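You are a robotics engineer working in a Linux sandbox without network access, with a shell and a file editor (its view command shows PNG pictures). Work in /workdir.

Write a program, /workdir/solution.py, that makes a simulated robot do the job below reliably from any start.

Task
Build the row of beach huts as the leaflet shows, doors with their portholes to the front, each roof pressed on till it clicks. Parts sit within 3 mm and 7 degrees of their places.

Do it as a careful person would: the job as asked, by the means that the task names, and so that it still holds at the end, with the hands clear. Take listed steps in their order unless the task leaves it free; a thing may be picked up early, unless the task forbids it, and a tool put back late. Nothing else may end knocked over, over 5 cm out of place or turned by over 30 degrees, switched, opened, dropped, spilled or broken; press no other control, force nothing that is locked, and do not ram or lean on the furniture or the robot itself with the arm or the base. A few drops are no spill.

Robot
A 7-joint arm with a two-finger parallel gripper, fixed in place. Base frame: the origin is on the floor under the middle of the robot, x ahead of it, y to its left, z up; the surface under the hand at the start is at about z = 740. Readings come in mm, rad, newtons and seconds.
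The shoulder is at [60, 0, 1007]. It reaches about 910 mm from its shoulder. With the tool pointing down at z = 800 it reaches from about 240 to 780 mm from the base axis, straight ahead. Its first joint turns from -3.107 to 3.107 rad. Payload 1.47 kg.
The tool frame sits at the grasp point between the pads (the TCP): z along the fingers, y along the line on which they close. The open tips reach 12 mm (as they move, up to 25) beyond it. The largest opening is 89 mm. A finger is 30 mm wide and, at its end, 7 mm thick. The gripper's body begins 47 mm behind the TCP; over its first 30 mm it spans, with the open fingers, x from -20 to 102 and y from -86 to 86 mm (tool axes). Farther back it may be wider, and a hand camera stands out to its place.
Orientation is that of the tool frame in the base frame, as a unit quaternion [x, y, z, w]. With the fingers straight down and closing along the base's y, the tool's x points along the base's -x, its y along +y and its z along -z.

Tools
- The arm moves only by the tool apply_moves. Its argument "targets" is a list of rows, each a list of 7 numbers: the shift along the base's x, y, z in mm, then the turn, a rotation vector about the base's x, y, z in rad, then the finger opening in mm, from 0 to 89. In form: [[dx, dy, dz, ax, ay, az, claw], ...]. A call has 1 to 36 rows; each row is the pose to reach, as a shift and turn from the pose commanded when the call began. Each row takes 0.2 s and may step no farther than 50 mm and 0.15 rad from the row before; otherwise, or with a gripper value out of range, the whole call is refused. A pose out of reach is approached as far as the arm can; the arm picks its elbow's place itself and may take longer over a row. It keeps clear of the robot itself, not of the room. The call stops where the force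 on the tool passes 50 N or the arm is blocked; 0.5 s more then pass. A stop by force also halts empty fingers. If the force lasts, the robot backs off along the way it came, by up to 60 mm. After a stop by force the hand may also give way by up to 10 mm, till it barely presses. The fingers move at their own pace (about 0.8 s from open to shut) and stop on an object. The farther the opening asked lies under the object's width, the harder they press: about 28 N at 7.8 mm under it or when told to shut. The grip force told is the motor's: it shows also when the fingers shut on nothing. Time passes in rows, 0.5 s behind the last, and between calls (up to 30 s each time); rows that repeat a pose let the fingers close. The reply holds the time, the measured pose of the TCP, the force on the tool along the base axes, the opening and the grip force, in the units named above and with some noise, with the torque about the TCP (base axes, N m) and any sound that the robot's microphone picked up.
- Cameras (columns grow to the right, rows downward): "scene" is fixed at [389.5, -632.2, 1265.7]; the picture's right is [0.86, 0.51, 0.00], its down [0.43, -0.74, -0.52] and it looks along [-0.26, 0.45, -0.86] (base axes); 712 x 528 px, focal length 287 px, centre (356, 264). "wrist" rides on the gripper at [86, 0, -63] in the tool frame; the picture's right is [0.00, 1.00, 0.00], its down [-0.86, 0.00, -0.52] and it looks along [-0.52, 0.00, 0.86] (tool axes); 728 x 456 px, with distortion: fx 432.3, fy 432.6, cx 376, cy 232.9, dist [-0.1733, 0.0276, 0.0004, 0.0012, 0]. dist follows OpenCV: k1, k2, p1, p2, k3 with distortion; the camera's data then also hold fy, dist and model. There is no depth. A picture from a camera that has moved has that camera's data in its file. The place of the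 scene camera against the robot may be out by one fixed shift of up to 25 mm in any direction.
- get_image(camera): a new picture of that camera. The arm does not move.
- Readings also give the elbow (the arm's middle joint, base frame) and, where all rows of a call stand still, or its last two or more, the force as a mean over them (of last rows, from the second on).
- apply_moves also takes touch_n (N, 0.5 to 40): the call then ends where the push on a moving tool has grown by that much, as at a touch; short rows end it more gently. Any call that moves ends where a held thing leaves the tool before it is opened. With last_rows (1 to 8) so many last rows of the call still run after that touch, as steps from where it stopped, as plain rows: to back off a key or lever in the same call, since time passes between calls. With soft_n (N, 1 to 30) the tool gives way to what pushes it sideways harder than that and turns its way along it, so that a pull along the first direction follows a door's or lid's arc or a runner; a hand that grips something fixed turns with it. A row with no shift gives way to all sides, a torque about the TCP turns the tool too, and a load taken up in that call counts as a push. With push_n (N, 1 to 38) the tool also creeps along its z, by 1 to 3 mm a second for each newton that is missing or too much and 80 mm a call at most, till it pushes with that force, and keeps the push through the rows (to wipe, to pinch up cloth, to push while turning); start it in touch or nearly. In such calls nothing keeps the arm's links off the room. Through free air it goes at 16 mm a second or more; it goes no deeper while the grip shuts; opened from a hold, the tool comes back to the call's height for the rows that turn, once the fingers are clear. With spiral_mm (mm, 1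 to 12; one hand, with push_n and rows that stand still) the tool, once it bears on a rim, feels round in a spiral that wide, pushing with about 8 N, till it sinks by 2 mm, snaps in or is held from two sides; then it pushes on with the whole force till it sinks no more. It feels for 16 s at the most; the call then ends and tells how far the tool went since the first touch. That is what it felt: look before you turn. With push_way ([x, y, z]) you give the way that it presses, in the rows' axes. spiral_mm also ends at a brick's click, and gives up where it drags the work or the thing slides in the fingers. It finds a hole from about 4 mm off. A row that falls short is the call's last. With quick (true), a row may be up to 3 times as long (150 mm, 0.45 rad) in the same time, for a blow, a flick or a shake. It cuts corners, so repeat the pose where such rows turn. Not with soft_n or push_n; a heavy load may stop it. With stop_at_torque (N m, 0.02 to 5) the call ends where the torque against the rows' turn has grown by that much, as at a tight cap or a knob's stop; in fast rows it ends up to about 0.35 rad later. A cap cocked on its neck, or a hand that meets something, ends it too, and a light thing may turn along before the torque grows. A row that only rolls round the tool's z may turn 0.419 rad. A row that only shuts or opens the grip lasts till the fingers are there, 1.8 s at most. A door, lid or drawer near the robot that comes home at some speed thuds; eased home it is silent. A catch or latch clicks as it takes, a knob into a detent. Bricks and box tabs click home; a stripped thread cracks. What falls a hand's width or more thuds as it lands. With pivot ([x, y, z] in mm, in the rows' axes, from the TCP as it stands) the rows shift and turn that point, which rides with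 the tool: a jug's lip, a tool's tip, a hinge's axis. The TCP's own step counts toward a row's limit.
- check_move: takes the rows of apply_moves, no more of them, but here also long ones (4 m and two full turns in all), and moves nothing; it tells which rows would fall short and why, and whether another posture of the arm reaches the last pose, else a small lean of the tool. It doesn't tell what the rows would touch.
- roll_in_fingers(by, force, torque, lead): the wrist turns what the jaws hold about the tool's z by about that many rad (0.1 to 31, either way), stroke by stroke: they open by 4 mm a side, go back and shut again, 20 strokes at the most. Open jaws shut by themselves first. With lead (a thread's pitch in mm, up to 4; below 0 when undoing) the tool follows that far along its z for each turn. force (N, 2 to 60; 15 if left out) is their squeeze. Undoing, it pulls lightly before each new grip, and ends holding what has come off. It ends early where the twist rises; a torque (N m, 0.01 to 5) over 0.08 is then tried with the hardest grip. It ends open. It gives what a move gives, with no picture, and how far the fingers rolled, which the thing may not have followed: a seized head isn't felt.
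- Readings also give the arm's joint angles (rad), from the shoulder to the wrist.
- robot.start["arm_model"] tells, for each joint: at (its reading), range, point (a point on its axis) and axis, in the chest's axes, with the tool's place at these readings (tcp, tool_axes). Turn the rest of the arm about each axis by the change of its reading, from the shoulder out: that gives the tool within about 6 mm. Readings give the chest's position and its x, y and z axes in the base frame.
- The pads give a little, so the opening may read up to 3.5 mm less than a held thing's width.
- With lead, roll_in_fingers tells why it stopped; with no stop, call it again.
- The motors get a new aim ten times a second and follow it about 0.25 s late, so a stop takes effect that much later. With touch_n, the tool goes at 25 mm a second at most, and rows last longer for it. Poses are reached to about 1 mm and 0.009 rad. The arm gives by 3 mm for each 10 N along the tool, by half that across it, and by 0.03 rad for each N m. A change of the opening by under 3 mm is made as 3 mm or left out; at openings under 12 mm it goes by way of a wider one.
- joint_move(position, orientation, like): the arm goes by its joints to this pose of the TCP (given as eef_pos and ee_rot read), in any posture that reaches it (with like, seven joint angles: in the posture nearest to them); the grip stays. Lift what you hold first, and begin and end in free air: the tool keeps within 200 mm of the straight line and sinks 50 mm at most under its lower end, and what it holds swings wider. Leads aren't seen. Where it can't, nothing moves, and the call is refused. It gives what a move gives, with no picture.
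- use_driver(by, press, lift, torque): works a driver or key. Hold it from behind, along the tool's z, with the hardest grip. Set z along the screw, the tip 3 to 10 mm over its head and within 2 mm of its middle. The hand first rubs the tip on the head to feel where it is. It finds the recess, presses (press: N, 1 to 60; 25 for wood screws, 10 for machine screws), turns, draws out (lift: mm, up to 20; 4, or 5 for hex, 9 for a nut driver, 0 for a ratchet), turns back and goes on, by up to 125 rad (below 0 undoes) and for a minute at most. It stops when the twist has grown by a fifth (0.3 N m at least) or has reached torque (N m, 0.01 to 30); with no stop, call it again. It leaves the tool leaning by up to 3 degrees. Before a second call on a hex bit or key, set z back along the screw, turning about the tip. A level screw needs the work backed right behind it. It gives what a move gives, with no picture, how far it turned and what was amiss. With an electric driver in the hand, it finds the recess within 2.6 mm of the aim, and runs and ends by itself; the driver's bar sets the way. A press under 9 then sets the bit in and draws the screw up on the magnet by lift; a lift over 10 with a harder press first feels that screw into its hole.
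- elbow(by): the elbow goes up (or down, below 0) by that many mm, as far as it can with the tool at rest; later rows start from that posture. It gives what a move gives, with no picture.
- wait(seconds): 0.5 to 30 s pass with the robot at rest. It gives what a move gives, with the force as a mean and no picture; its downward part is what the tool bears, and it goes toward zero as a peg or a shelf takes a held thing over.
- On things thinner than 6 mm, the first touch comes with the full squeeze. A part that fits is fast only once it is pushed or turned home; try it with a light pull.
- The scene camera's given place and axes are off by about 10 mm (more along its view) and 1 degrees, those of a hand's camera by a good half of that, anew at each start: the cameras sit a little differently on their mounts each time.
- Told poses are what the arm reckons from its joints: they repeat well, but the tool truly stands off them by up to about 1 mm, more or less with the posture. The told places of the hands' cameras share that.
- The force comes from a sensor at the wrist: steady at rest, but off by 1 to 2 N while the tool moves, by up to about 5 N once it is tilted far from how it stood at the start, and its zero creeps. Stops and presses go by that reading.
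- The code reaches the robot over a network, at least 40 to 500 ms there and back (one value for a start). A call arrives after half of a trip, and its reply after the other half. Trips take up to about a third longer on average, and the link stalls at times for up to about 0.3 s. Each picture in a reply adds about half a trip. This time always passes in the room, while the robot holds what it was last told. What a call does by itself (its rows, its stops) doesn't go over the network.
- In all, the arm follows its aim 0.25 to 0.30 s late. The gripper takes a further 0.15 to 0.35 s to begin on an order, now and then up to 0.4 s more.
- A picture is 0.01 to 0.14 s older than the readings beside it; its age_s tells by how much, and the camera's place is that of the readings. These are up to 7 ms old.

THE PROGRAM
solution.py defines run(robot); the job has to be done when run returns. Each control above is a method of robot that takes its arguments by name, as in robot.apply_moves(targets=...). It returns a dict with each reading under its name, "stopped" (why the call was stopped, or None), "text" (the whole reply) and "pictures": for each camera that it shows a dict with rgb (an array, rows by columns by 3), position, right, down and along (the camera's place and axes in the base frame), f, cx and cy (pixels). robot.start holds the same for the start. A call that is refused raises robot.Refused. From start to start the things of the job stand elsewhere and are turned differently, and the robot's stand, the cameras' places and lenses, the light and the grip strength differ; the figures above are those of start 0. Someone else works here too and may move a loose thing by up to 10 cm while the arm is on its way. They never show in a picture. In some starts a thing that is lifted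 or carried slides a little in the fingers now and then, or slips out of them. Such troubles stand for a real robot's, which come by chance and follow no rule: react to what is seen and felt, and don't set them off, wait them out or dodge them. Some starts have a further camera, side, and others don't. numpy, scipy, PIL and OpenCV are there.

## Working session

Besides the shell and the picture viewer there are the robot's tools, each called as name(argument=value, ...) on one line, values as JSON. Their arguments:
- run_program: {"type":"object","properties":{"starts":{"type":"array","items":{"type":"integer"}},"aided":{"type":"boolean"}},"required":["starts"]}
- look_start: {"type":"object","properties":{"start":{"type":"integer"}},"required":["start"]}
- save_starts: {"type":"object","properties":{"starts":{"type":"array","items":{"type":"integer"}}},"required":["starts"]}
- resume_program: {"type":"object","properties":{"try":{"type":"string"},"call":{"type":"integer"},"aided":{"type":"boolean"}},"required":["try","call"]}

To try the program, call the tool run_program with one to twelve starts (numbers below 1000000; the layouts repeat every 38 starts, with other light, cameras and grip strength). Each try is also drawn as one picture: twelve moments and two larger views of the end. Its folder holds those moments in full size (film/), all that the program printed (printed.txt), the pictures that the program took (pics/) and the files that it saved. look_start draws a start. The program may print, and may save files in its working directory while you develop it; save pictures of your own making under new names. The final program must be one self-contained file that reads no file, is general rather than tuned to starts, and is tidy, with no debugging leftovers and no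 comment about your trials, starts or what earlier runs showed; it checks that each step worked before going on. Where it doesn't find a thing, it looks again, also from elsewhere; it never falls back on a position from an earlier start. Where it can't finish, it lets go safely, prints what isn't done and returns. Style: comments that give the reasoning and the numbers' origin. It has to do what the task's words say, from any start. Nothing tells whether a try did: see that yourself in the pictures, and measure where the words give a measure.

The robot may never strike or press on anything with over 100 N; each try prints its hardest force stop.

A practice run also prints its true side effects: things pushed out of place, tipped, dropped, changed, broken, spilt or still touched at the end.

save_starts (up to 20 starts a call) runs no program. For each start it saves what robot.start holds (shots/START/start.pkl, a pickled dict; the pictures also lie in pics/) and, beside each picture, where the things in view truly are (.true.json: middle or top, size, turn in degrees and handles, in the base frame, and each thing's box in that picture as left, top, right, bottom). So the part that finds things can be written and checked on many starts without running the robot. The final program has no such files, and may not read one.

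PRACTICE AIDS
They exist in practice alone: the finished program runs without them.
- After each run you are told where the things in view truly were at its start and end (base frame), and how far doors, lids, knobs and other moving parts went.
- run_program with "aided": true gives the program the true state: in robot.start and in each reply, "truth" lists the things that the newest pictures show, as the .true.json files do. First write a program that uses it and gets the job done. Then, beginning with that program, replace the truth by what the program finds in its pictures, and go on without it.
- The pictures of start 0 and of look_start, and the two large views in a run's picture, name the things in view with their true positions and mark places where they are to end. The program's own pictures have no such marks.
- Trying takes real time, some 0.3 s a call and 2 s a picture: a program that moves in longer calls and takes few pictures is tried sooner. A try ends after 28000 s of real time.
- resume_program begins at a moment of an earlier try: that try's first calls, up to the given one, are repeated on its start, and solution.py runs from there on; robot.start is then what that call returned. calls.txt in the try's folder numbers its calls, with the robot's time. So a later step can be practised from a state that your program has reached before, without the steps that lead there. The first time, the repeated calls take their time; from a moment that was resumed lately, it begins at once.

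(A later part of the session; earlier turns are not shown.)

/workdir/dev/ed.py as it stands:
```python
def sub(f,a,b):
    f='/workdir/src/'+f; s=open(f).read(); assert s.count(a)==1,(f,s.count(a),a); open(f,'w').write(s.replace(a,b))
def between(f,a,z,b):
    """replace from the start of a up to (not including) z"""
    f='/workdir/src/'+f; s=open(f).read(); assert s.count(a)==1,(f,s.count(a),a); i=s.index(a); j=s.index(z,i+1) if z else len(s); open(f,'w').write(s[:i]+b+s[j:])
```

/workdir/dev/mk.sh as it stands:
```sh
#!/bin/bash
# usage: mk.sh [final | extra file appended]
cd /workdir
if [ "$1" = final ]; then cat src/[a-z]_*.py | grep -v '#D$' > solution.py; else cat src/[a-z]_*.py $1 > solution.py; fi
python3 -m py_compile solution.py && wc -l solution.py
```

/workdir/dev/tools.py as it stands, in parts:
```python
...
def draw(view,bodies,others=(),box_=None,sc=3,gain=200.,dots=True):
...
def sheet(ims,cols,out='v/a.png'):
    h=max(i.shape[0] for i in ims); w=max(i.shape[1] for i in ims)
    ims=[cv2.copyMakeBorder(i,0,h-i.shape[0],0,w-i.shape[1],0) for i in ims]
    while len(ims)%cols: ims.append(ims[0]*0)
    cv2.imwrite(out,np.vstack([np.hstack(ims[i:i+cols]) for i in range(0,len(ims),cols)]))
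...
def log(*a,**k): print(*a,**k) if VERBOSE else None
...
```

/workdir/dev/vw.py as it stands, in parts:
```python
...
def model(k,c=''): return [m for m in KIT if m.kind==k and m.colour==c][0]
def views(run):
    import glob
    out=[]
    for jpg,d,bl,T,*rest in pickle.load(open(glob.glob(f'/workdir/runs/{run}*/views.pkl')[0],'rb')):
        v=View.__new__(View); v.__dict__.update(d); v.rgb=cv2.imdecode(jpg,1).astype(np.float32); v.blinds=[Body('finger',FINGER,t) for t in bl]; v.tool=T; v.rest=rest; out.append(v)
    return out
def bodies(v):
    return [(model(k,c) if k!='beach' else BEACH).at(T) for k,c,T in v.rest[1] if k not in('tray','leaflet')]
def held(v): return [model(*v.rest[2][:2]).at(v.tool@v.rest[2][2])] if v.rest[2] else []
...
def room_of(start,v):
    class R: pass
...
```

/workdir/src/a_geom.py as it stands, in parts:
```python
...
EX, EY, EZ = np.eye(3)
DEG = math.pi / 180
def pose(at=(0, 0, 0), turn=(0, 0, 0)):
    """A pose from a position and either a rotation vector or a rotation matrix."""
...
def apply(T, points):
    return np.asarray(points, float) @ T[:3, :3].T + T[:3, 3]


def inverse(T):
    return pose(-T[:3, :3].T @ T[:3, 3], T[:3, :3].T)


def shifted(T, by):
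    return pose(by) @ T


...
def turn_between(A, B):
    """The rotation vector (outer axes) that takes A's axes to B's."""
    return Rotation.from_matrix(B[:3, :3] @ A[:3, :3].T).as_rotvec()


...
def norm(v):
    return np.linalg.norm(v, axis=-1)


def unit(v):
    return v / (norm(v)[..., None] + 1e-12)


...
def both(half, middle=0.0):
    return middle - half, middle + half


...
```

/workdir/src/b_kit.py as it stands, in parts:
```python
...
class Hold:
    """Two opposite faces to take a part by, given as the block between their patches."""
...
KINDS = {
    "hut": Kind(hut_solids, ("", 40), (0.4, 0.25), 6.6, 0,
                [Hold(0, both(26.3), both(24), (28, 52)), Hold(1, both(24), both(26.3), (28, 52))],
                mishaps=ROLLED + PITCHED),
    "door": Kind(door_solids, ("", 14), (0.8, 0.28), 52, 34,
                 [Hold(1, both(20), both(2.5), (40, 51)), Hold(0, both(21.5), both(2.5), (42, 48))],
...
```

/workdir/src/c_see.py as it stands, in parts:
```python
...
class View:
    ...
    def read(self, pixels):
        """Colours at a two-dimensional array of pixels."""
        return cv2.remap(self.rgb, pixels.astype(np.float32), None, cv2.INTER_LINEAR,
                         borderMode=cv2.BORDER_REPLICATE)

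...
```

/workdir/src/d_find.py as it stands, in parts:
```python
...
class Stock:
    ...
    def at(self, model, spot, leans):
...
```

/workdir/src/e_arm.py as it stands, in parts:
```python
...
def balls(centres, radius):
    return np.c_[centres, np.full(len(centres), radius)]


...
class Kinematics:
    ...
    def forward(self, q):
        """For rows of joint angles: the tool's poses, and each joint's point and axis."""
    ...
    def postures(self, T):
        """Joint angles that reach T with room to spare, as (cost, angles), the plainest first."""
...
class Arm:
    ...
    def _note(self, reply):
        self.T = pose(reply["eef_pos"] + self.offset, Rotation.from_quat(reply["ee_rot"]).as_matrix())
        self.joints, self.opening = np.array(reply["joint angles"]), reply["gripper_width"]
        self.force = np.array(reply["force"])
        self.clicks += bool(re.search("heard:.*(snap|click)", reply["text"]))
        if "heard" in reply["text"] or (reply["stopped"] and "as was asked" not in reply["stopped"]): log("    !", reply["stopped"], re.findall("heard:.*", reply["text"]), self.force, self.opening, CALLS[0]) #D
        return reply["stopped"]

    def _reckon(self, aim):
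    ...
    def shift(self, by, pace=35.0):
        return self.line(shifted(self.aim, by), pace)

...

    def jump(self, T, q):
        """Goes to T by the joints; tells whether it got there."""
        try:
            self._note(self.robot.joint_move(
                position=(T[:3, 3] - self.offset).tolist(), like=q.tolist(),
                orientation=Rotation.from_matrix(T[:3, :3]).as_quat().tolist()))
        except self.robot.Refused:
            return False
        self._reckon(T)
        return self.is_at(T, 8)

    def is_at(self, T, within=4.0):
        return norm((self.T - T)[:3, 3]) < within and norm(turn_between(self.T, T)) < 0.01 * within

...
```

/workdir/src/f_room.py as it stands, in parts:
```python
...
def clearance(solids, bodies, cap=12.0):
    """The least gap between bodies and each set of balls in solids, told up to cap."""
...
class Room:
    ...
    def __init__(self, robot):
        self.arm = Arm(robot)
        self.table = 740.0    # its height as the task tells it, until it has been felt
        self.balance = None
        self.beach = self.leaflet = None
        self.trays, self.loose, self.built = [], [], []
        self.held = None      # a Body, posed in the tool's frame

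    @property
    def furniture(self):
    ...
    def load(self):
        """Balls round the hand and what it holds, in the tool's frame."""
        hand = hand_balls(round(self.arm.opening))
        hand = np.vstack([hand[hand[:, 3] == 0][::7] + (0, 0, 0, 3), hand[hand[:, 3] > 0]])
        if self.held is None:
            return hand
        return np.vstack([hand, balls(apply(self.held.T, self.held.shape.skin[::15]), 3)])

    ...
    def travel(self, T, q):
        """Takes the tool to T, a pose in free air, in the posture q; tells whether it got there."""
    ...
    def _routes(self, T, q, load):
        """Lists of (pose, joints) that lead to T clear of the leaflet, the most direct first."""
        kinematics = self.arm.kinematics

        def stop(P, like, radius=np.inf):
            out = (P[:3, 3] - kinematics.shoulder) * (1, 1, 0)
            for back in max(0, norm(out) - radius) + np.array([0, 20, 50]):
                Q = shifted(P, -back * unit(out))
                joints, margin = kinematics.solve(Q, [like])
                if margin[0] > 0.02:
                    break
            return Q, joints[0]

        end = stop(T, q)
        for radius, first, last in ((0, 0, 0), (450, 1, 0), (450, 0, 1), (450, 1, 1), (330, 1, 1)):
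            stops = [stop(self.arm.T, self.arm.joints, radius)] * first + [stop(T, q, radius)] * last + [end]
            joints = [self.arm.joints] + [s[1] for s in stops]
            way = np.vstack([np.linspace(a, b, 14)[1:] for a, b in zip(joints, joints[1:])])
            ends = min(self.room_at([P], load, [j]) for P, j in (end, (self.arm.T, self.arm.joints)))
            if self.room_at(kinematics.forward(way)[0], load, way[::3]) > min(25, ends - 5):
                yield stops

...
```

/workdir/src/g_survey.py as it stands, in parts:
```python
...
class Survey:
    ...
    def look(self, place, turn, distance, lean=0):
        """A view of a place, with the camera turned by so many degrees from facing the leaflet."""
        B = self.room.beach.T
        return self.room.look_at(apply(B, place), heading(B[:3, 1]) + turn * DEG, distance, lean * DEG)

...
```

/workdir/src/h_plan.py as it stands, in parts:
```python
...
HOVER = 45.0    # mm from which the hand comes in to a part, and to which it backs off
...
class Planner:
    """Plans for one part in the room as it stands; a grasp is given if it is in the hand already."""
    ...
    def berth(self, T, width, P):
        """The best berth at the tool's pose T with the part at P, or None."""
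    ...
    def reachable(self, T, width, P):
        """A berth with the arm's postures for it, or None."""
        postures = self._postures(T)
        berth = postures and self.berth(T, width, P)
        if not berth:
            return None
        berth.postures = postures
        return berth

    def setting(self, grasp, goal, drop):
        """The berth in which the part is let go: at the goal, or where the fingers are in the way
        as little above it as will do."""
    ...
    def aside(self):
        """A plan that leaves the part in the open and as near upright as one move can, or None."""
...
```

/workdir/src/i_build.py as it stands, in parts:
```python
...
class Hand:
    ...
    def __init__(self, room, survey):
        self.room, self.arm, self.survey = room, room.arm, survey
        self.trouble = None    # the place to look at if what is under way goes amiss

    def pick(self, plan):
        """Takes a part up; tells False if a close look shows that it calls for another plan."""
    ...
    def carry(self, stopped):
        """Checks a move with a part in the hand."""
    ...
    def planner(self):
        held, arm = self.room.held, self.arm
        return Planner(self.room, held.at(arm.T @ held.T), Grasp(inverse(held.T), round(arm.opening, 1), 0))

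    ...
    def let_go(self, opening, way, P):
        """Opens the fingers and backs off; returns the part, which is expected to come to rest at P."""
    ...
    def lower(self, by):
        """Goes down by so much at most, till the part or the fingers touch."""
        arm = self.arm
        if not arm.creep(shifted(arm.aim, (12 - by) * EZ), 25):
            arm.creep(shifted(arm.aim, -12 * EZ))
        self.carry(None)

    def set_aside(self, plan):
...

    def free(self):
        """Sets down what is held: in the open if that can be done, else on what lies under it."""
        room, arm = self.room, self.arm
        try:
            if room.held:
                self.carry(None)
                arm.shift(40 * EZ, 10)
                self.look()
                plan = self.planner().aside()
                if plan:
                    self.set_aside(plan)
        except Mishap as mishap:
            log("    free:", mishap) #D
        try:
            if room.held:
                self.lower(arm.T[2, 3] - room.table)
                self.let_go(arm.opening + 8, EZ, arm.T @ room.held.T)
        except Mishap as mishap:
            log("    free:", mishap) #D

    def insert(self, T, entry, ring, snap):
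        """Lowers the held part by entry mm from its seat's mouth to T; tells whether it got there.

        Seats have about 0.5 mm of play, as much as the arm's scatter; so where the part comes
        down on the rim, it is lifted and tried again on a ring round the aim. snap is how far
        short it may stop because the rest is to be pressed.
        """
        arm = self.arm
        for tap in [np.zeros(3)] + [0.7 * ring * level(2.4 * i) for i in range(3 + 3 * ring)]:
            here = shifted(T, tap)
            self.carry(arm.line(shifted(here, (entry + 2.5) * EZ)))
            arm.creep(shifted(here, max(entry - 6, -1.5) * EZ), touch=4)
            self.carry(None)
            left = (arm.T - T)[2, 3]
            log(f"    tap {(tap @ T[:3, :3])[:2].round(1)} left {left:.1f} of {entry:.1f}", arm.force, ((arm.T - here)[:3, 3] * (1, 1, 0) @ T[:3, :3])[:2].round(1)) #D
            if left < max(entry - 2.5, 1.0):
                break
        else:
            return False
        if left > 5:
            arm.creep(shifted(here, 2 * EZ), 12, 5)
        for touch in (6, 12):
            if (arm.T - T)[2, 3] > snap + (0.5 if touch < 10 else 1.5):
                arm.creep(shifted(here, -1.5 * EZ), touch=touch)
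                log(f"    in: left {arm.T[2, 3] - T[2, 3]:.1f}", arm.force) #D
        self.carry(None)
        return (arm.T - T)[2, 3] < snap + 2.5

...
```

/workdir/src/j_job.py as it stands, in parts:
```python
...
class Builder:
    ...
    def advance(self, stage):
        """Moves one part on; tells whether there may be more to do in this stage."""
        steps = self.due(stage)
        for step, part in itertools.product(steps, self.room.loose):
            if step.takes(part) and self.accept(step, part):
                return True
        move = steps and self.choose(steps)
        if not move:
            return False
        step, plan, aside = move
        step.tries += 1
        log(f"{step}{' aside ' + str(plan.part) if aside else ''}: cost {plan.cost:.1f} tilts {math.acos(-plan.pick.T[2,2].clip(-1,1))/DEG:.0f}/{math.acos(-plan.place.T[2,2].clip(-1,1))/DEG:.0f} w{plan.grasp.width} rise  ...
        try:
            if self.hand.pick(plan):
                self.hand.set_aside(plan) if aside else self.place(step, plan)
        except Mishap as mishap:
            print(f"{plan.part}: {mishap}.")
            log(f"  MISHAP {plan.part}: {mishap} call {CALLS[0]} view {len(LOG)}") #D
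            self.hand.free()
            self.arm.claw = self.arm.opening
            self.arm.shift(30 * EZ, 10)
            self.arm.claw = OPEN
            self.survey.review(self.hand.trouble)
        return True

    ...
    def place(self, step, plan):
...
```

View /workdir/runs/015_start0/film.png

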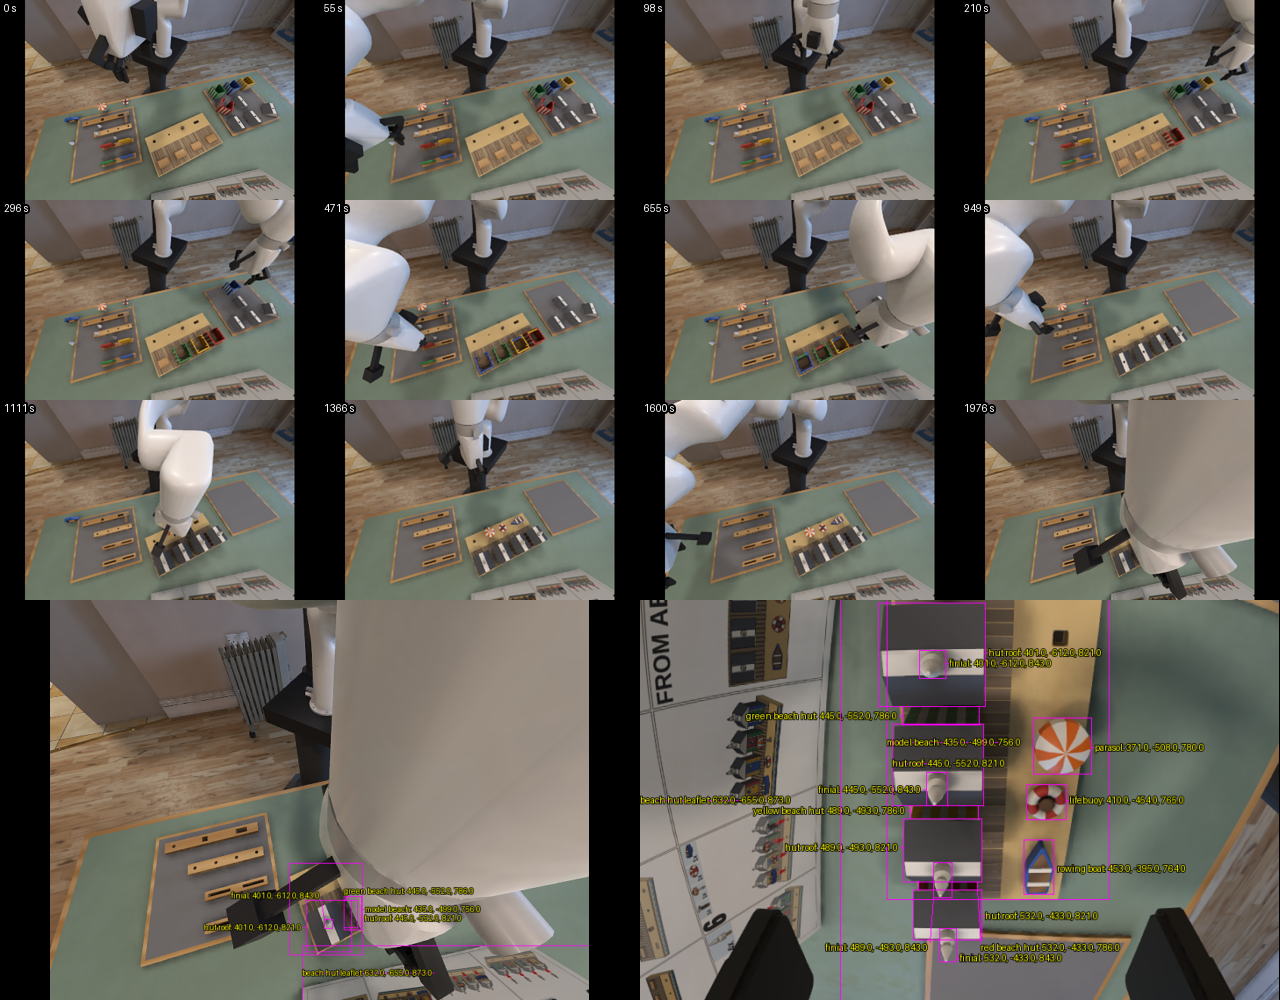

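```bash
cd /workdir; cat src/g_survey.py
```

```text
# ----------------------------------------------------------------------------------------
# Taking stock
# ----------------------------------------------------------------------------------------


def calibrate(views, beach):
    """Fits the camera's place on the hand and the beach's pose to views from all round it.

    The beach's height has been felt and it lies level. Each view may stray by 0.3 mm, since
    the arm's reckoning does. Returns the mount and the share of edges met in each view.
    """
    count = len(views)
    spread = np.r_[20, 20, 0.1, 0.002, 0.002, 0.2, [8] * 3, [0.02] * 3, ([0.3] * 3 + [0.001] * 3) * count]
    total = np.zeros(len(spread))
    for reach in (30, 20, 12, 6, 3, 3):
        outlines, motion = [Outline(view, beach, [], reach) for view in views], []
        for i, (view, outline) in enumerate(zip(views, outlines)):
            own = -outline.motion(view.eye) @ np.kron(np.eye(2), view.cam[:3, :3])
            motion.append(np.hstack([outline.motion(beach.middle), own, np.kron(np.eye(count)[i], own)]))
        step, met = align(outlines, np.vstack(motion), np.diag(spread ** -2.0), -total, reach)
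        total += step
        beach.T, mount = nudge(step[:6], beach.middle) @ beach.T, pose(total[6:9], total[9:12])
        for view, stray in zip(views, total[12:].reshape(-1, 6)):
            view.cam = view.told @ mount @ pose(stray[:3], stray[3:])
    return mount, np.array([m.mean() for m in np.split(met, np.cumsum([o.count for o in outlines])[:-1])])


def read_leaflet(view, sheet):
    """The colours of the huts and of the doors from left to right, or None where they aren't plain.

    Steps 2 and 3 draw them in a falling row each. The eight spots are slid over the sheet till all
    are strongly coloured, which also sets the sheet's own pose right.
    """
    spots = [(round(first + 20.2 * i), round(207.5 - 2.2 * i)) for first in (-77.6, 21.5) for i in range(4)]
    x, z = np.mgrid[-160:165, 175:235]
    tone = view.tone(view.read(view.project(apply(sheet.T @ SHEET, np.dstack([x, 0 * x, z])))))
    hues = unit(PAINT_TONE[[PAINTS.index(c) for c in COLOURS], :2] * (1, 2))
    strength = cv2.blur((tone[..., :2] - np.median(tone[..., :2], (0, 1))) * (1, 2) @ hues.T, (9, 9))
    under = np.array([strength[u + 80:u + 241, v - 195:v - 154] for u, v in spots])
    orders = np.array(list(itertools.permutations(range(4))))
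    fits = [row[np.arange(4), :, :, orders].min(1) for row in (under[:4], under[4:])]
    worst = np.minimum(fits[0].max(0), fits[1].max(0))
    u, v = np.unravel_index(worst.argmax(), worst.shape)
    if worst[u, v] < 0.35:
        return None
    sheet.T = sheet.T @ pose((u - 80, 0, 0))
    return [[COLOURS[c] for c in orders[fit[:, u, v].argmax()]] for fit in fits]



class GiveUp(Exception):
    """The job can't go on; the text says why."""


class Survey:
    """Finds the beach, the leaflet, the trays and the parts. Places are in the beach's frame."""

    BARE = np.array([80, -35, 0])    # bare sand between two sockets, where the beach's height is felt
    # The trays stand on either side of the beach; strays lie round them or farther out.
    NEAR = ((350, 30), (350, -160), (0, -190), (-350, -140), (-350, 30))
    FAR = ((400, 210), (-400, 210), (0, 30), (570, -60), (-570, -60), (200, -340), (-200, -340))

    def __init__(self, room):
        self.room, self.arm = room, room.arm
        self.beach = Body("beach", Shape(beach_solids(), 4))
        self.missing = kit()
        self.turns = itertools.cycle((30, 210, 70, 250))    # no place is seen twice from the same sides

    def look(self, place, turn, distance, lean=0):
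        """A view of a place, with the camera turned by so many degrees from facing the leaflet."""
        B = self.room.beach.T
        return self.room.look_at(apply(B, place), heading(B[:3, 1]) + turn * DEG, distance, lean * DEG)

    def bearings(self):
        """Finds the beach and sets the camera true on it; returns the leaflet's rows of colours."""
        room = self.room
        for room.beach in self._guesses():
            # Until it has been seen, the leaflet is taken for a wall wherever it might stand.
            wall = Shape([("white", apply(SHEET, box(both(320), (0, 2), (0, 300))))], 20)
            room.leaflet = Body("leaflet", wall, room.beach.T @ pose((0, 120, -20)))
            colours = self._read()
            if colours and any(self._gauge(attempt) for attempt in range(3)):
                return colours
        raise GiveUp("the beach and its leaflet weren't found")

    def _guesses(self):
        """Rough poses of the beach: from the start's pictures, then from a look all round."""
        room = self.room

        def locate(views):
            return locate_flat(self.beach, [Evidence(view) for view in views],
                               (300, 0, room.table + 20), 900, 10, np.arange(36) * 10 * DEG)

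        pictures = [self.arm.robot.start["pictures"][name] for name in ("scene", "wrist")]
        fits = [locate([View(p, table_tone(p))]) for p in pictures if table_tone(p) is not None]
        for beach, _ in sorted(fits, key=lambda fit: -fit[1]):
            yield beach
        views = [room.look_at(480 * level(a) + room.table * EZ, a + 1.2, 520) for a in np.arange(-3, 4) * 0.55]
        if any(views):
            yield locate([view for view in views if view])[0]

    def _read(self):
        room = self.room
        for turn in (20, -20):
            B, wide = room.beach.T, self.look((0, 90, 40), turn, 400, 15)
            if not wide:
                continue
            T = locate_sheet([Evidence(wide)], B @ pose((0, 190, -20)), heading(B[:3, 0]))
            sheet = Body("leaflet", Shape(sheet_solids(), 6), T)
            room.leaflet = Body("leaflet", Shape(easel_solids(), 20), T)
            close = room.look_at(apply(T @ SHEET, 170 * EZ), heading(T[:3, 1]) - 0.75 * turn * DEG, 270, 25 * DEG)
            if not close:
                continue
            # Reading sets the sheet right sideways; its outline, fitted before and after, does the rest.
            for _ in range(2):
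                refine(sheet, [wide, close], spread=(15, 15, 4, 0.02, 0.02, 0.1), reaches=(30, 16, 8, 4, 3))
                colours = read_leaflet(close, sheet)
            if colours:
                room.leaflet.T = sheet.T
                return colours
        return None

    def fit_beach(self, views, slack, others=()):
        """Fits the beach, with what is built on it, within about slack mm.

        Returns the share of edges met and the pose. The long edges fit wherever the beach stands
        along them, so those along it and those across it are counted apart, and the worse is told.
        """
        beach, *built = (body.at(body.T) for body in (self.room.beach, *self.room.built))
        refine(beach, views, others, (slack, slack, 0.3, 1e-4, 1e-4, slack / 150), (4 * slack, 2 * slack, 4, 3),
               beach.T[:3, :3], built)
        motion, met = beach.edges
        weight = np.minimum(abs(motion[:, :2]), 1.5)
        return (met @ weight / (weight.sum(0) + 1)).min(), pose(beach.T[:3, 3], heading(beach.T[:3, 0]) * EZ)

    def find_beach(self, views):
        """Finds the beach in these views within 130 mm of where it was; tells whether it did."""
        room, old = self.room, self.room.beach.T
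        room.move_beach(locate_flat(self.beach, [Evidence(view) for view in views], old[:3, 3], 130, 4,
                                    heading(old[:3, 0]) + np.arange(-45, 46, 3) * DEG)[0].T)
        met, T = self.fit_beach(views, 6)
        room.move_beach(T)
        log(f"    find beach {met:.2f}", (T - old)[:3, 3].round(1)) #D
        return met > 0.2

    def _gauge(self, attempt):
        """Feels the beach's height, then fits the camera's mount; tells whether all views agree."""
        room, arm = self.room, self.arm
        view = self.look((0, -10, 0), -25 + 40 * attempt, 240 + 50 * attempt)
        if not view:
            return False
        self.find_beach([view])
        felt = self._feel()
        views = [self.look((x, -10, 0), turn, 200)
                 for x, turn in ((-60, -50), (-60, -110), (0, 180), (60, 110), (60, 40))]
        views = [view for view in views if view]
        if felt is None or len(views) < 3:
            return False
        self.find_beach(views)
        if norm(apply(inverse(room.beach.T), felt) - self.BARE) > 15:
            return False    # it was moved meanwhile, so the fingers may have met something else
        room.beach.T = pose(np.r_[room.beach.T[:2, 3], felt[2]], heading(room.beach.T[:3, 0]) * EZ)
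        mount, met = calibrate(views, room.beach)
        log("gauge", felt, mount[:3, 3], met) #D
        if met.min() < 0.3:
            return False
        arm.mount, room.table = mount, felt[2] - 20
        balances = [view.own_balance for view in views if view.own_balance is not None]
        room.balance = np.median(balances or [room.balance], 0)
        return True

    def _feel(self):
        """The point at which the finger tips touch the bare sand, or None."""
        room, arm, B = self.room, self.arm, self.room.beach.T
        arm.grip(14)
        above = apply(B, self.BARE) + (tip_reach(14) + 16) * EZ
        for turn in (0, math.pi):
            T = pose(above, pointing_down(heading(B[:3, 0]) + turn))
            postures = arm.kinematics.postures(T)
            if postures and room.travel(shifted(T, 50 * EZ), postures[0][1]):
                touched = arm.creep(T, 25) or arm.creep(shifted(T, -30 * EZ))
                felt = apply(arm.T, tip_reach(arm.opening) * EZ)
                arm.claw = OPEN
                arm.line(shifted(T, 50 * EZ))
                return felt if touched else None
        return None

    def views_of(self, place, distance=330, height=-10):
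        """Three views of a place, from all round."""
        first = next(self.turns)
        views = [self.look((*place, height), first + a, distance) for a in (0, 120, 240)]
        return [view for view in views if view]

    def take_stock(self):
        """Finds the trays and every part."""
        room, B = self.room, self.room.beach.T
        views = [view for place in self.NEAR for view in self.views_of(place)]
        room.trays = []
        for side in (1, -1):
            centre = apply(B, (330 * side, -70, -12))
            facing = [view for view in views if view.within(view.project(centre), 30)]
            evidence = [Evidence(view) for view in facing]
            fits = [locate_flat(Body("tray", Shape(tray_solids() + racks, 5)), evidence, centre, 150, 4,
                                heading(B[:3, 0]) + np.arange(-30, 31, 3) * DEG) for racks in ([], rack_solids())]
            tray = max(fits, key=lambda fit: fit[1])[0]
            met = refine(tray, facing, spread=(5, 5, 0.1, 0.0005, 0.0005, 0.05), reaches=(24, 12, 6, 3))
            log("tray", [f[1] for f in fits], met) #D
            room.trays.append(tray)
        self._pick_out(views, (0, -70), (600, 300), False)
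        self.search(self.FAR)

    def search(self, places):
        """Looks for the missing parts at one place after the other, till none is missing."""
        for place in places:
            if self.missing:
                self._pick_out(self.views_of(place, 290), place, (200, 200), True)

    def _pick_out(self, views, place, half, fallen):
        room = self.room
        if len(views) < 2:
            return
        stock = Stock(views, room.bodies, room.beach.T @ pose((*place, 0)), half, room.table)
        for model in sorted(self.missing, key=lambda m: list(KINDS).index(m.kind)):
            kind = KINDS[model.kind]
            part = stock.find(model, kind.rests + kind.mishaps * fallen)
            if part:
                self.missing.remove(model)
                room.loose.append(part)
                room.ground(part)
                log("found", part, apply(inverse(room.beach.T), part.middle).round(), round(math.acos(min(1, part.T[2, 2])) / DEG), round(part.likeness, 1), round(part.met, 2)) if fallen else None #D
        log("missing", *self.missing) #D

    def confirm(self, part, views):
        """Fits a part to new views; tells whether they show it about where it was."""
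        others = [body for body in self.room.bodies if body is not part]
        seen = settle(part, [Evidence(view, others) for view in views], others, 3)
        log("    seen", part, (seen.middle - part.middle).round(1), (turn_between(part.T, seen.T) / DEG).round(1), f"{seen.likeness:.1f} {seen.met:.2f}") #D
        if convincing(seen):
            part.T = seen.T
            self.room.ground(part)
        return convincing(seen)

    def shows(self, part, views):
        """Tells whether these views show a built part at its place, give or take its play."""
        others, seen = [body for body in self.room.bodies if body is not part], part.at(part.T)
        views = [view for view in views if view.within(view.project(part.middle), 20)]
        met = refine(seen, views, others, (0.7, 0.7, 0.5, 0.01, 0.01, 0.02), (4, 3))
        if views: judge(seen, [Evidence(view, others) for view in views], met); log("    shows", part, len(views), (seen.middle - part.middle).round(1), f"{seen.likeness:.1f} {seen.met:.2f}") #D
        return bool(views) and convincing(judge(seen, [Evidence(view, others) for view in views], met))

    def check_beach(self, views, others=()):
        """Tells whether new views show the beach about where it was; if not, it is found again."""
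        room = self.room
        met, T = self.fit_beach(views, 2, others)
        if met < 0.3:    # a true fit meets 0.25 to 0.5 of the edges, a false one under 0.18
            met, T = max((met, T), self.fit_beach(views, 6, others), key=lambda fit: fit[0])
        log("    beach", (T - room.beach.T)[:3, 3].round(1), f"{met:.2f}") #D
        if met > 0.2:
            room.move_beach(T)
            return True
        for _ in range(3):
            # The camera aims high of the beach, since what is held hides the picture's lower half.
            views, old = self.views_of((0, 0), 330, 130), room.beach.T
            if views and self.find_beach(views):
                return False
            room.move_beach(old)
        raise GiveUp("the beach wasn't found again")

    def around(self, point, distance=290):
        """Three views of a point of the room, from all round."""
        x, y, z = apply(inverse(self.room.beach.T), point)
        return self.views_of((x, y), distance, z)

    def forget(self, part):
        self.room.loose.remove(part)
        self.missing.append(part)

    def review(self, point):
        """Takes stock anew round a point where something went amiss, and farther off if need be."""
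        room = self.room
        place, views = apply(inverse(room.beach.T), point)[:2], self.around(point)
        if views and (abs(place) < (230, 160)).all():
            self.check_beach(views, room.loose)
        for part in [part for part in room.loose if norm(part.middle - point) < 130]:
            if not (views and self.confirm(part, views)):
                self.forget(part)
        if self.missing:
            self._pick_out(views, place, (200, 200), True)
        self.search([place + 130 * level(a)[:2] for a in (0.8, 2.4, 3.9, 5.5)])
        self.search(sorted(self.NEAR + self.FAR, key=lambda other: norm(other - place)))
```

```bash
cd /workdir; grep -h -B2 -A8 "slipped" runs/01[2345]*/log.txt | grep -E "slipped|found|^    !" | cut -c1-170 | head -50; export OMP_NUM_THREADS=1 OPENBLAS_NUM_THREADS=1; python3 dev/lg.py 015_start8 194-209 | cut -c1-140
```

```text
    ! stopped in row 8: the held thing left the tool; the commanded pose is now the measured one ['heard: thud'] [-0.2 -0.3 -0.8] 0.0 241
  MISHAP red door: it slipped out of the fingers call 241 view 65
found red door [274. -54.   0.] 73 2.8 0.59
    ! stopped in row 5: the held thing left the tool; the commanded pose is now the measured one [] [-0.2 -0.1  0.4] 0.0 262
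  MISHAP green door: it slipped out of the fingers call 262 view 69
found green door [271. 124. -13.] 100 2.6 0.52
    ! stopped in row 3: the held thing left the tool; the commanded pose is now the measured one [] [-0.2  0.4 -0.3] 0.0 239
  MISHAP green door: it slipped out of the fingers call 239 view 60
found green door [301. -46.  15.] 6 2.4 0.56
    ! stopped in row 4: the held thing left the tool; the commanded pose is now the measured one [] [-0.2 -0.5 -0.4] 6.0 449
  MISHAP finial: it slipped out of the fingers call 449 view 100
found finial [291. -69.  -7.] 90 2.0 0.5
found finial [290. -69.  -7.] 90 2.2 0.52
found finial [290. -69.  -7.] 90 2.1 0.52
    ! stopped in row 6: the held thing left the tool; the commanded pose is now the measured one [] [-0.1 -0.6 -0.6] 21.6 516
    free: it slipped out of the fingers
found buoy [-335.  -64.   -7.] 0 2.3 0.65
194  in: left 9.2 [0 -0.1 -0.2]
195  in: left -0.9 [-0.1 -0.2 0.5]
196  seen finial [-0.4 0 0 ] [-0 -0 -0.3] 0.6 0.54
197  sits [-0.3 0.3 0 ] [0.1 -0.1 0 ]
198 finial on the roof on the blue hut: cost 0.6 tilts 0/0 w13.0 rise 3 call 438 view 98
199  seen finial [0.2 0.1 0.2] [-0 0 4.3] 1.9 0.54
200  grip 12.9 13.0 [0.2 -0.5 -0.4] [0.2 0 0.5]
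201  ! stopped in row 4: the held thing left the tool; the commanded pose is now the measured one [] [-0.2 -0.5 -0.4] 6.0 449
202  MISHAP finial: it slipped out of the fingers call 449 view 100
203  seen parasol [-0.1 -0.2 0.4] [0.1 0 -0.1] 2.2 0.62
204 found finial [291 -69 -7] 90 2.0 0.5
205 missing
206 found finial [290 -69 -7] 90 2.2 0.52
207 missing
208 found finial [290 -69 -7] 90 2.1 0.52
209 missing
```

```bash
cd /workdir; export OMP_NUM_THREADS=1 OPENBLAS_NUM_THREADS=1; grep -v "^$" src/b_kit.py | sed -n '/^def tray_solids/,/^def sheet_solids/p;/^class Hold/,$p' | cut -c1-150; grep -n -A9 "^def finial_solids\|^def gull_solids\|^def rack_solids" src/b_kit.py | cut -c1-150
```

```text
def tray_solids():
    return [("wood", box(both(135), both(130), (-8, 0))), ("felt", box(both(127.3), both(122.3), (0, 0.05)))]
def rack_solids():
    return [("wood", box((-109.7, 105), (-102.3, -78.4), (0, 12))),
            ("wood", box((-115, 50.3), (-36.3, -13.7), (0, 14))),
            *(("wood", box((-115, 15), both(9.2, y), (0, 12))) for y in (40.1, 100.1))]
# The leaflet is an A3 sheet on an easel; SHEET is its frame in the easel's, whose origin is on the table.
SHEET = pose((0, 0, 6), -30 * DEG * EX)
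def sheet_solids():
class Hold:
    """Two opposite faces to take a part by, given as the block between their patches."""
    def __init__(self, axis, *spans):
        self.axis, self.width = np.eye(3)[axis], float(np.ptp(spans[axis]))
        self.patch = box(*(np.linspace(*span, 13) if i != axis and np.ptp(span) else [np.mean(span)]
                           for i, span in enumerate(spans)))
class Kind:
    """What is known of one kind of part.
    key: the paint that gives it away ("" for its own colour), and that patch's width in mm.
    proof: the least likeness and share of edges met that count as finding it; about two thirds
    of what a true fit gives.
    depth: how far it goes into or over its seat; drop: how much of that it may slide by itself.
    holds: the best first; a round part is given one, which stands for all round it.
    rests: the leans (rotation vectors in degrees) in which it comes to rest; mishaps: more such,
    looked for only when it has been dropped or isn't found otherwise.
    folds: how many turns about its own z look alike.
    flats: for what looks round but is a polygon to the touch, the directions of its sides.
    """
    def __init__(self, solids, key, proof, depth, drop, holds, rests=(), mishaps=(), folds=1, flats=()):
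        self.solids, self.key, self.proof, self.depth, self.drop = solids, key, proof, depth, drop
        self.holds, self.folds, self.flats, self.round = holds, folds, flats, folds > 2
        self.rests, self.mishaps = [UPRIGHT, *rests], list(mishaps)
ROLLED, PITCHED = [(90, 0, 0), (-90, 0, 0)], [(0, 90, 0), (0, -90, 0)]
KINDS = {
    "hut": Kind(hut_solids, ("", 40), (0.4, 0.25), 6.6, 0,
                [Hold(0, both(26.3), both(24), (28, 52)), Hold(1, both(24), both(26.3), (28, 52))],
                mishaps=ROLLED + PITCHED),
    "door": Kind(door_solids, ("", 14), (0.8, 0.28), 52, 34,
                 [Hold(1, both(20), both(2.5), (40, 51)), Hold(0, both(21.5), both(2.5), (42, 48))],
                 mishaps=ROLLED + PITCHED),
    "parasol": Kind(parasol_solids, ("orange", 28), (0.8, 0.33), 10, 4, [Hold(0, both(20), [0], (33, 41))],
                    [(70, 0, 0), (90, 0, 0)], [(141, 0, 0), (164, 0, 0)], 6),
    "boat": Kind(boat_solids, ("blue", 20), (0.8, 0.32), 8, 3,
                 [Hold(0, both(29.35), [0], (2.5, 14.4)), Hold(1, both(4, -1.65), both(13.3), (2.5, 14.4)),
                  Hold(2, both(11), both(4), (-8, 15.2))],
                 [(37, 0, 0), (-37, 0, 0), *ROLLED, (180, 0, 0)], [(0, -90, 0)]),
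    "buoy": Kind(buoy_solids, ("red", 26), (0.8, 0.33), 12.2, 5, [Hold(0, both(16.2), [0], (4, 6))],
                 folds=4, flats=np.arange(22.5, 360, 45)),
    "roof": Kind(roof_solids, ("white", 24), (-0.2, 0.35), 7, 0,
                 [Hold(1, both(10), both(28.5), (2, 20)), Hold(2, both(6), both(12), (-7, 22.2))],
                 [], [(90, 0, 0), (0, 139, 0), (180, 0, 0)], 2),
    "gull": Kind(gull_solids, ("white", 9), (0.8, 0.21), 8, 3,
                 [Hold(1, both(6), both(7), (14, 30)), Hold(0, both(7), both(6), (6, 26))],
                 ROLLED + [(0, -86, 0), (0, 78, 0)]),
    "finial": Kind(finial_solids, ("white", 9), (-0.6, 0.28), 12, 6, [Hold(0, both(6.5), [0], (2.5, 9))],
                   [(90, 0, 0)], folds=24),
}
def kit():
    """One model of each part, in the order in which they are looked for: the plainest first."""
    parts = []
    for name, kind in KINDS.items():
        if kind.key[0]:
            parts += [Body(name, Shape(kind.solids()))] * (4 if name in ("roof", "finial") else 1)
        else:
            parts += [Body(name, Shape(kind.solids(colour)), colour=colour) for colour in COLOURS]
    return parts
88:def finial_solids():
89-    return [("wood", peg(3, 12)),
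90-            ("white", lathe([(6.5, 0), (6.5, 9.1), (3.7, 12.1)])),
91-            ("white", lathe([(3.7, 12.1), (4.8, 16.4), (1.1, 28)], 20))]
92-
93-
94-def parasol_solids():
95-    canopy = [(0, 33), (20, 33), (20, 41), (12, 47.5), (0, 51)]
96-    return [("wood", peg(3, 10)), ("white", lathe([(6, 0), (6, 3)], 20)),
97-            ("white", lathe([(3, 3), (3, 33)], 16))] + [
--
118:def gull_solids():
119-    body = facing(lathe([(1.5, -8.5), (4.3, -6.3), (5.8, -1), (4.8, 5), (0.8, 14.5)], 12), EX) + 36 * EZ
120-    wings = [*box([3], both(6), (36.5, 39)), (-0.5, 0, 42), (7, 0, 41.3), (15, 0, 38.5), *box([-1], both(3), [40.5])]
121-    return [("brown", chamfered(both(5), both(5), 0, -8, 1)), ("brown", box(both(7), both(7), (0, 30.3))),
122-            ("white", body), ("grey", np.array(wings)), ("white", ball(4.2, (-5.6, 0, 43.8))),
123-            ("yellow", facing(lathe([(1.4, 9), (0.3, 12.5)], 8), -EX) + 43.5 * EZ)]
124-
125-
126-def tray_solids():
127-    return [("wood", box(both(135), both(130), (-8, 0))), ("felt", box(both(127.3), both(122.3), (0, 0.05)))]
--
130:def rack_solids():
131-    return [("wood", box((-109.7, 105), (-102.3, -78.4), (0, 12))),
132-            ("wood", box((-115, 50.3), (-36.3, -13.7), (0, 14))),
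133-            *(("wood", box((-115, 15), both(9.2, y), (0, 12))) for y in (40.1, 100.1))]
134-
135-
136-# The leaflet is an A3 sheet on an easel; SHEET is its frame in the easel's, whose origin is on the table.
137-SHEET = pose((0, 0, 6), -30 * DEG * EX)
138-
139-
```

```bash
cd /workdir; export OMP_NUM_THREADS=1 OPENBLAS_NUM_THREADS=1; cat > dev/t1.py <<'E'
exec(open('/workdir/dev/vw.py').read())
np.set_printoptions(precision=2,suppress=True,linewidth=150)
V=views('015_start8')
v=V[103]; room=room_of(8,v)
part=[b for b in room.loose if b.kind=='finial'][0]; print(inverse(room.trays[0].T)@part.T, part.middle)
sheet([draw(V[i],room.bodies,sc=0.9) for i in (100,101)],2)
E
python3 dev/t1.py
```

```text
Traceback (most recent call last):
  File "/workdir/dev/t1.py", line 5, in <module>
    part=[b for b in room.loose if b.kind=='finial'][0]; print(inverse(room.trays[0].T)@part.T, part.middle)
         ~~~~~~~~~~~~~~~~~~~~~~~~~~~~~~~~~~~~~~~~~~~^^^
IndexError: list index out of range
```

View /workdir/v/a.png

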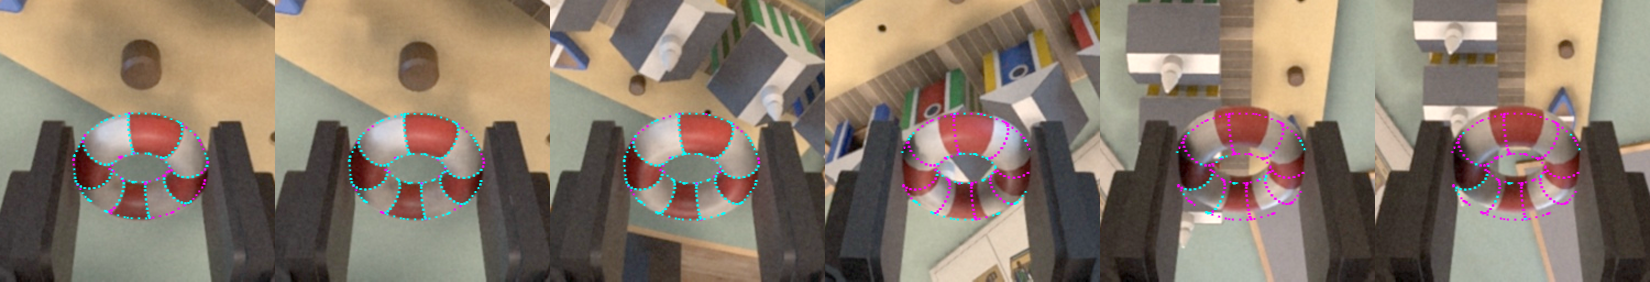

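```bash
cd /workdir; export OMP_NUM_THREADS=1 OPENBLAS_NUM_THREADS=1; cat > dev/t1.py <<'E'
exec(open('/workdir/dev/vw.py').read())
np.set_printoptions(precision=2,suppress=True,linewidth=150)
V=views('015_start8')
i=[i for i in range(101,len(V)) if any(b.kind=='finial' and b.T[2,2]<0.5 for b in bodies(V[i]))][0]
v=V[i]; room=room_of(8,v)
part=[b for b in room.loose if b.kind=='finial'][0]; print(i,inverse(room.trays[0].T)@part.T, part.middle, room.trays[0].T[:2])
sheet([draw(V[i],[part]+room.trays[:1],sc=0.8) for i in (101,)],1)
E
python3 dev/t1.py
```

```text
109 [[ -0.27   0.     0.96 -48.27]
 [  0.96   0.     0.27  -4.37]
 [ -0.     1.    -0.     6.5 ]
 [  0.     0.     0.     1.  ]] [ 126.2  -513.49  754.84] [[  -0.71    0.71   -0.     99.04]
 [  -0.71   -0.71    0.   -543.72]]
```

```bash
cd /workdir; export OMP_NUM_THREADS=1 OPENBLAS_NUM_THREADS=1; cat > dev/p.py <<'E'
exec(open('/workdir/dev/ed.py').read())
between('e_arm','    def jump(self, T, q):','    def is_at(','''    def jump(self, T, q, splits=2):
        """Goes to T by the joints; tells whether it got there."""
        try:
            self._note(self.robot.joint_move(
                position=(T[:3, 3] - self.offset).tolist(), like=q.tolist(),
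                orientation=Rotation.from_matrix(T[:3, :3]).as_quat().tolist()))
        except self.robot.Refused as refusal:
            log("    refused", splits, self.joints, q, str(refusal)[:200]) #D
            # A move that swings far off the straight line is refused; its halves swing less. They
            # don't meet where the wrist is stretched, since the posture isn't settled there.
            middles = np.linspace(self.joints, q, 7)[[3, 2, 4]]
            middle = middles[np.minimum(abs(middles[:, 5]), 0.3).argmax()]
            return (splits > 0 and self.jump(self.kinematics.forward(middle[None])[0][0], middle, splits - 1)
                    and self.jump(T, q, splits - 1))
        self._reckon(T)
        return self.is_at(T, 8)

''')
sub('f_room','''        def stop(P, like, radius=np.inf):
            out = (P[:3, 3] - kinematics.shoulder) * (1, 1, 0)
            for back in max(0, norm(out) - radius) + np.array([0, 20, 50]):
                Q = shifted(P, -back * unit(out))''','''        def stop(P, like, radius=np.inf, lift=0):
            out = (P[:3, 3] - kinematics.shoulder) * (1, 1, 0)
            for back in max(0, norm(out) - radius) + np.array([0, 20, 50]):
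                Q = shifted(P, lift * EZ - back * unit(out))''')
sub('f_room','''        end = stop(T, q)
        for radius, first, last in ((0, 0, 0), (450, 1, 0), (450, 0, 1), (450, 1, 1), (330, 1, 1)):
            stops = [stop(self.arm.T, self.arm.joints, radius)] * first + [stop(T, q, radius)] * last + [end]
''','''        # Drawing in takes the hand off the table, where a part that slips is lost; so it comes last.
        end = stop(T, q)
        for first, last, *detour in ((0, 0), (1, 0, 560), (0, 1, 560), (1, 1, 560), (1, 1, 560, 90),
                                     (1, 0, 450), (0, 1, 450), (1, 1, 450, 90), (1, 1, 330)):
            stops = [stop(self.arm.T, self.arm.joints, *detour)] * first + [stop(T, q, *detour)] * last + [end]
''')
sub('f_room','''        self.held = None      # a Body, posed in the tool's frame
''','''        self.held = None      # a Body, posed in the tool's frame
        self.shunned = []     # tool poses from plans that went amiss
''')
sub('h_plan','''        berth.postures = postures
        return berth
''','''        berth.postures = postures
        berth.cost += 0.6 * sum(norm((S - T)[:3, 3]) < 25 and norm(turn_between(S, T)) < 0.3
                                for S in self.room.shunned)
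        return berth
''')
sub('j_job','''            self.hand.free()
            self.arm.claw = self.arm.opening
''','''            self.room.shunned += [plan.pick.T, plan.place.T]
            self.hand.free()
            self.arm.claw = self.arm.opening
''')
between('i_build','    def free(self):','    def insert(','''    def free(self):
        """Sets down what is held: in the open if that can be done, else where it came from."""
        for attempt in (self._park, self._put_back):
            try:
                if self.room.held:
                    self.carry(None)
                    attempt()
            except Mishap as mishap:
                print(f"While setting a part down: {mishap}.")
                log("    free:", mishap) #D

    def _park(self):
        self.arm.shift(40 * EZ, 10)
        self.look()
        plan = self.planner().aside()
        if plan:
            self.set_aside(plan)

    def _put_back(self):
        room, arm, plan = self.room, self.arm, self.origin
        if not room.travel(shifted(plan.pick.T, HOVER * EZ), plan.postures[0]):
            # In whatever attitude, the part is at least brought over the place where it lay.
            arm.shift(np.clip(room.table + 250 - arm.T[2, 3], 0, 250) * EZ)
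            arm.shift((plan.part.middle - apply(arm.T, room.held.middle)) * (1, 1, 0))
        self.lower(apply(arm.T @ room.held.T, room.held.shape.all)[:, 2].min() - room.table + 3)
        self.let_go(plan.pick.opening, EZ, arm.T @ room.held.T)

''')
sub('i_build','''        self.trouble = None    # the place to look at if what is under way goes amiss
''','''        self.trouble = None    # the place to look at if what is under way goes amiss
        self.origin = None     # the plan by which the held part was taken up
''')
sub('i_build','''        room.loose.remove(part)
        room.held = part.at(shifted''','''        room.loose.remove(part)
        self.origin = plan
        room.held = part.at(shifted''')
sub('b_kit','''[Hold(0, both(6.5), [0], (2.5, 9))],
                   [(90, 0, 0)], folds=24),''','''
                   [Hold(0, both(6.5), [0], (2.5, 9)), Hold(2, both(1), both(1), (-12, 28))],
                   [(90, 0, 0)], folds=24),''')
sub('b_kit','12, 6, \n','12, 6,\n')
sub('b_kit','''Hold(0, both(7), both(6), (6, 26))],''','''Hold(0, both(7), both(6), (6, 26)),
                  Hold(2, (-6, -3), both(2), (-8, 48))],''')
E
cat dev/ed.py | head -20; python3 dev/p.py; sh dev/mk.sh
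cat > dev/mc.py <<'E'
exec(open('/workdir/dev/vw.py').read())
import sys,time
np.set_printoptions(precision=2,suppress=True,linewidth=150)
kind=sys.argv[1]; N=int(sys.argv[2]); rng=np.random.default_rng(1); res=[]
rooms=[]
for run,st in (('015_start8',8),('015_start9',9),('015_start0',0),('015_start15',15)):
    V=views(run); v=[v for v in V if sum(k=='roof' and T[2,3]>800 for k,c,T in v.rest[1])==4 and not v.rest[2]][0]
    rooms.append(room_of(st,v))
for n in range(N):
    room=rooms[n%4]; keep=list(room.loose); room.loose=[b for b in room.loose if b.kind!=kind]
    m=model(kind,'red' if kind in('hut','door') else ''); K=KINDS[kind]; leans=[l for l in K.rests+K.mishaps if norm(np.array(l))>1 or kind in('buoy','roof')]
    while True:
        l=leans[rng.integers(len(leans))]; R=(pose(turn=rng.uniform(0,6.3)*EZ)@pose(turn=np.array(l)*DEG))[:3,:3]
        p=apply(room.trays[0].T,np.r_[rng.uniform(-125,60),rng.uniform(-120,110),0])
        part=m.at(pose(np.r_[p[:2]-(R@m.shape.middle)[:2],p[2]-(m.shape.all@R[2]).min()],R))
        if clearance(balls(apply(part.T,m.shape.skin)+0.3*EZ,0),room.bodies)>0: break
    room.loose.append(part); t=time.time()
    plan=Planner(room,part).aside()
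    res.append(bool(plan))
    if not plan: print('none',l,apply(inverse(room.trays[0].T),part.middle).round(),(room.trays[0].T[:3,:3].T@R[:,2]).round(1),f'{time.time()-t:.0f}s')
    room.loose=keep
print(kind,sum(res),'/',N)
E
(timeout 550 python3 dev/mc.py finial 24 & timeout 550 python3 dev/mc.py gull 24; wait)
```

```text
def sub(f,a,b):
    f='/workdir/src/'+f; s=open(f).read(); assert s.count(a)==1,(f,s.count(a),a); open(f,'w').write(s.replace(a,b))
def between(f,a,z,b):
    """replace from the start of a up to (not including) z"""
    f='/workdir/src/'+f; s=open(f).read(); assert s.count(a)==1,(f,s.count(a),a); i=s.index(a); j=s.index(z,i+1) if z else len(s); open(f,'w').write(s[:i]+b+s[j:])
2261 solution.py
none (90, 0, 0) [-49.   6.   6.] [ 1.  -0.3  0. ] 6s
none (90, 0, 0) [ 21. -50.   6.] [-1.   0.3 -0. ] 2s
none (90, 0, 0) [9. 4. 6.] [ 0.9  0.5 -0. ] 2s
none (90, 0, 0) [27. 37.  6.] [-0.1  1.  -0. ] 2s
none (90, 0, 0) [-90.  65.   6.] [ 0.9 -0.5 -0. ] 3s
none (90, 0, 0) [-124.   29.    6.] [-0.8  0.6 -0. ] 2s
none (90, 0, 0) [-47.  16.   6.] [1.  0.1 0. ] 4s
none (90, 0, 0) [-8. 66.  6.] [ 1.  -0.1 -0. ] 5s
none (90, 0, 0) [30. 47.  6.] [-0.2 -1.  -0. ] 4s
none (90, 0, 0) [ 20. -52.   6.] [-0.7 -0.7  0. ] 2s
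none (90, 0, 0) [-51. -52.   6.] [ 0.8  0.5 -0. ] 3s
none (90, 0, 0) [ -32. -116.    6.] [-1. -0. -0.] 2s
none (90, 0, 0) [ 55. -54.   6.] [-0.8 -0.6  0. ] 5s
none (90, 0, 0) [24. 25.  6.] [-0.1 -1.   0. ] 2s
none (90, 0, 0) [  16. -114.    6.] [-1.   0.1  0. ] 2s
finial 9 / 24Traceback (most recent call last):
  File "/workdir/dev/p.py", line 2, in <module>
    between('e_arm','    def jump(self, T, q):','    def is_at(','''    def jump(self, T, q, splits=2):
    ~~~~~~~^^^^^^^^^^^^^^^^^^^^^^^^^^^^^^^^^^^^^^^^^^^^^^^^^^^^^^^^^^^^^^^^^^^^^^^^^^^^^^^^^^^^^^^^^^^^
            """Goes to T by the joints; tells whether it got there."""
            ^^^^^^^^^^^^^^^^^^^^^^^^^^^^^^^^^^^^^^^^^^^^^^^^^^^^^^^^^^
    ...<14 lines>...
    
    
    ''')
    ^^^^
  File "<string>", line 5, in between
FileNotFoundError: [Errno 2] No such file or directory: '/workdir/src/e_arm'
bash:  5709 Killed                     timeout 550 python3 dev/mc.py gull 24
```

```bash
cd /workdir; export OMP_NUM_THREADS=1 OPENBLAS_NUM_THREADS=1; sed -i "s#f='/workdir/src/'+f;#f='/workdir/src/'+f.replace('.py','')+'.py';#" dev/ed.py; python3 dev/p.py; sh dev/mk.sh
python3 - <<'E'
s=open('/workdir/dev/vw.py').read()
s+='''
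def light(run):
    """the logged states without their pictures"""
    import glob,types
    return [types.SimpleNamespace(tool=T,rest=rest) for jpg,d,bl,T,*rest in pickle.load(open(glob.glob(f'/workdir/runs/{run}*/views.pkl')[0],'rb'))]
'''
open('/workdir/dev/vw.py','w').write(s)
E
sed -i 's/V=views(run)/V=light(run)/' dev/mc.py
(timeout 550 python3 dev/mc.py finial 24 > /tmp/a.txt & timeout 550 python3 dev/mc.py gull 24 > /tmp/b.txt; wait); cat /tmp/a.txt /tmp/b.txt
```

```text
2284 solution.py
none (90, 0, 0) [ 21. -50.   6.] [-1.   0.3 -0. ] 15s
none (90, 0, 0) [9. 4. 6.] [ 0.9  0.5 -0. ] 13s
none (90, 0, 0) [-90.  65.   6.] [ 0.9 -0.5 -0. ] 15s
none (90, 0, 0) [ 20. -52.   6.] [-0.7 -0.7  0. ] 13s
none (90, 0, 0) [-51. -52.   6.] [ 0.8  0.5 -0. ] 11s
none (90, 0, 0) [ -32. -116.    6.] [-1. -0. -0.] 17s
finial 18 / 24
none (-90, 0, 0) [-120.   53.    7.] [ 0.4  0.9 -0. ] 9s
none (0, 78, 0) [ 3. -0. 10.] [1.  0.  0.2] 7s
none (-90, 0, 0) [-39. -57.   7.] [-0.9  0.4 -0. ] 7s
none (0, -86, 0) [  46. -120.   12.] [-0.9  0.4  0.1] 12s
gull 20 / 24
```

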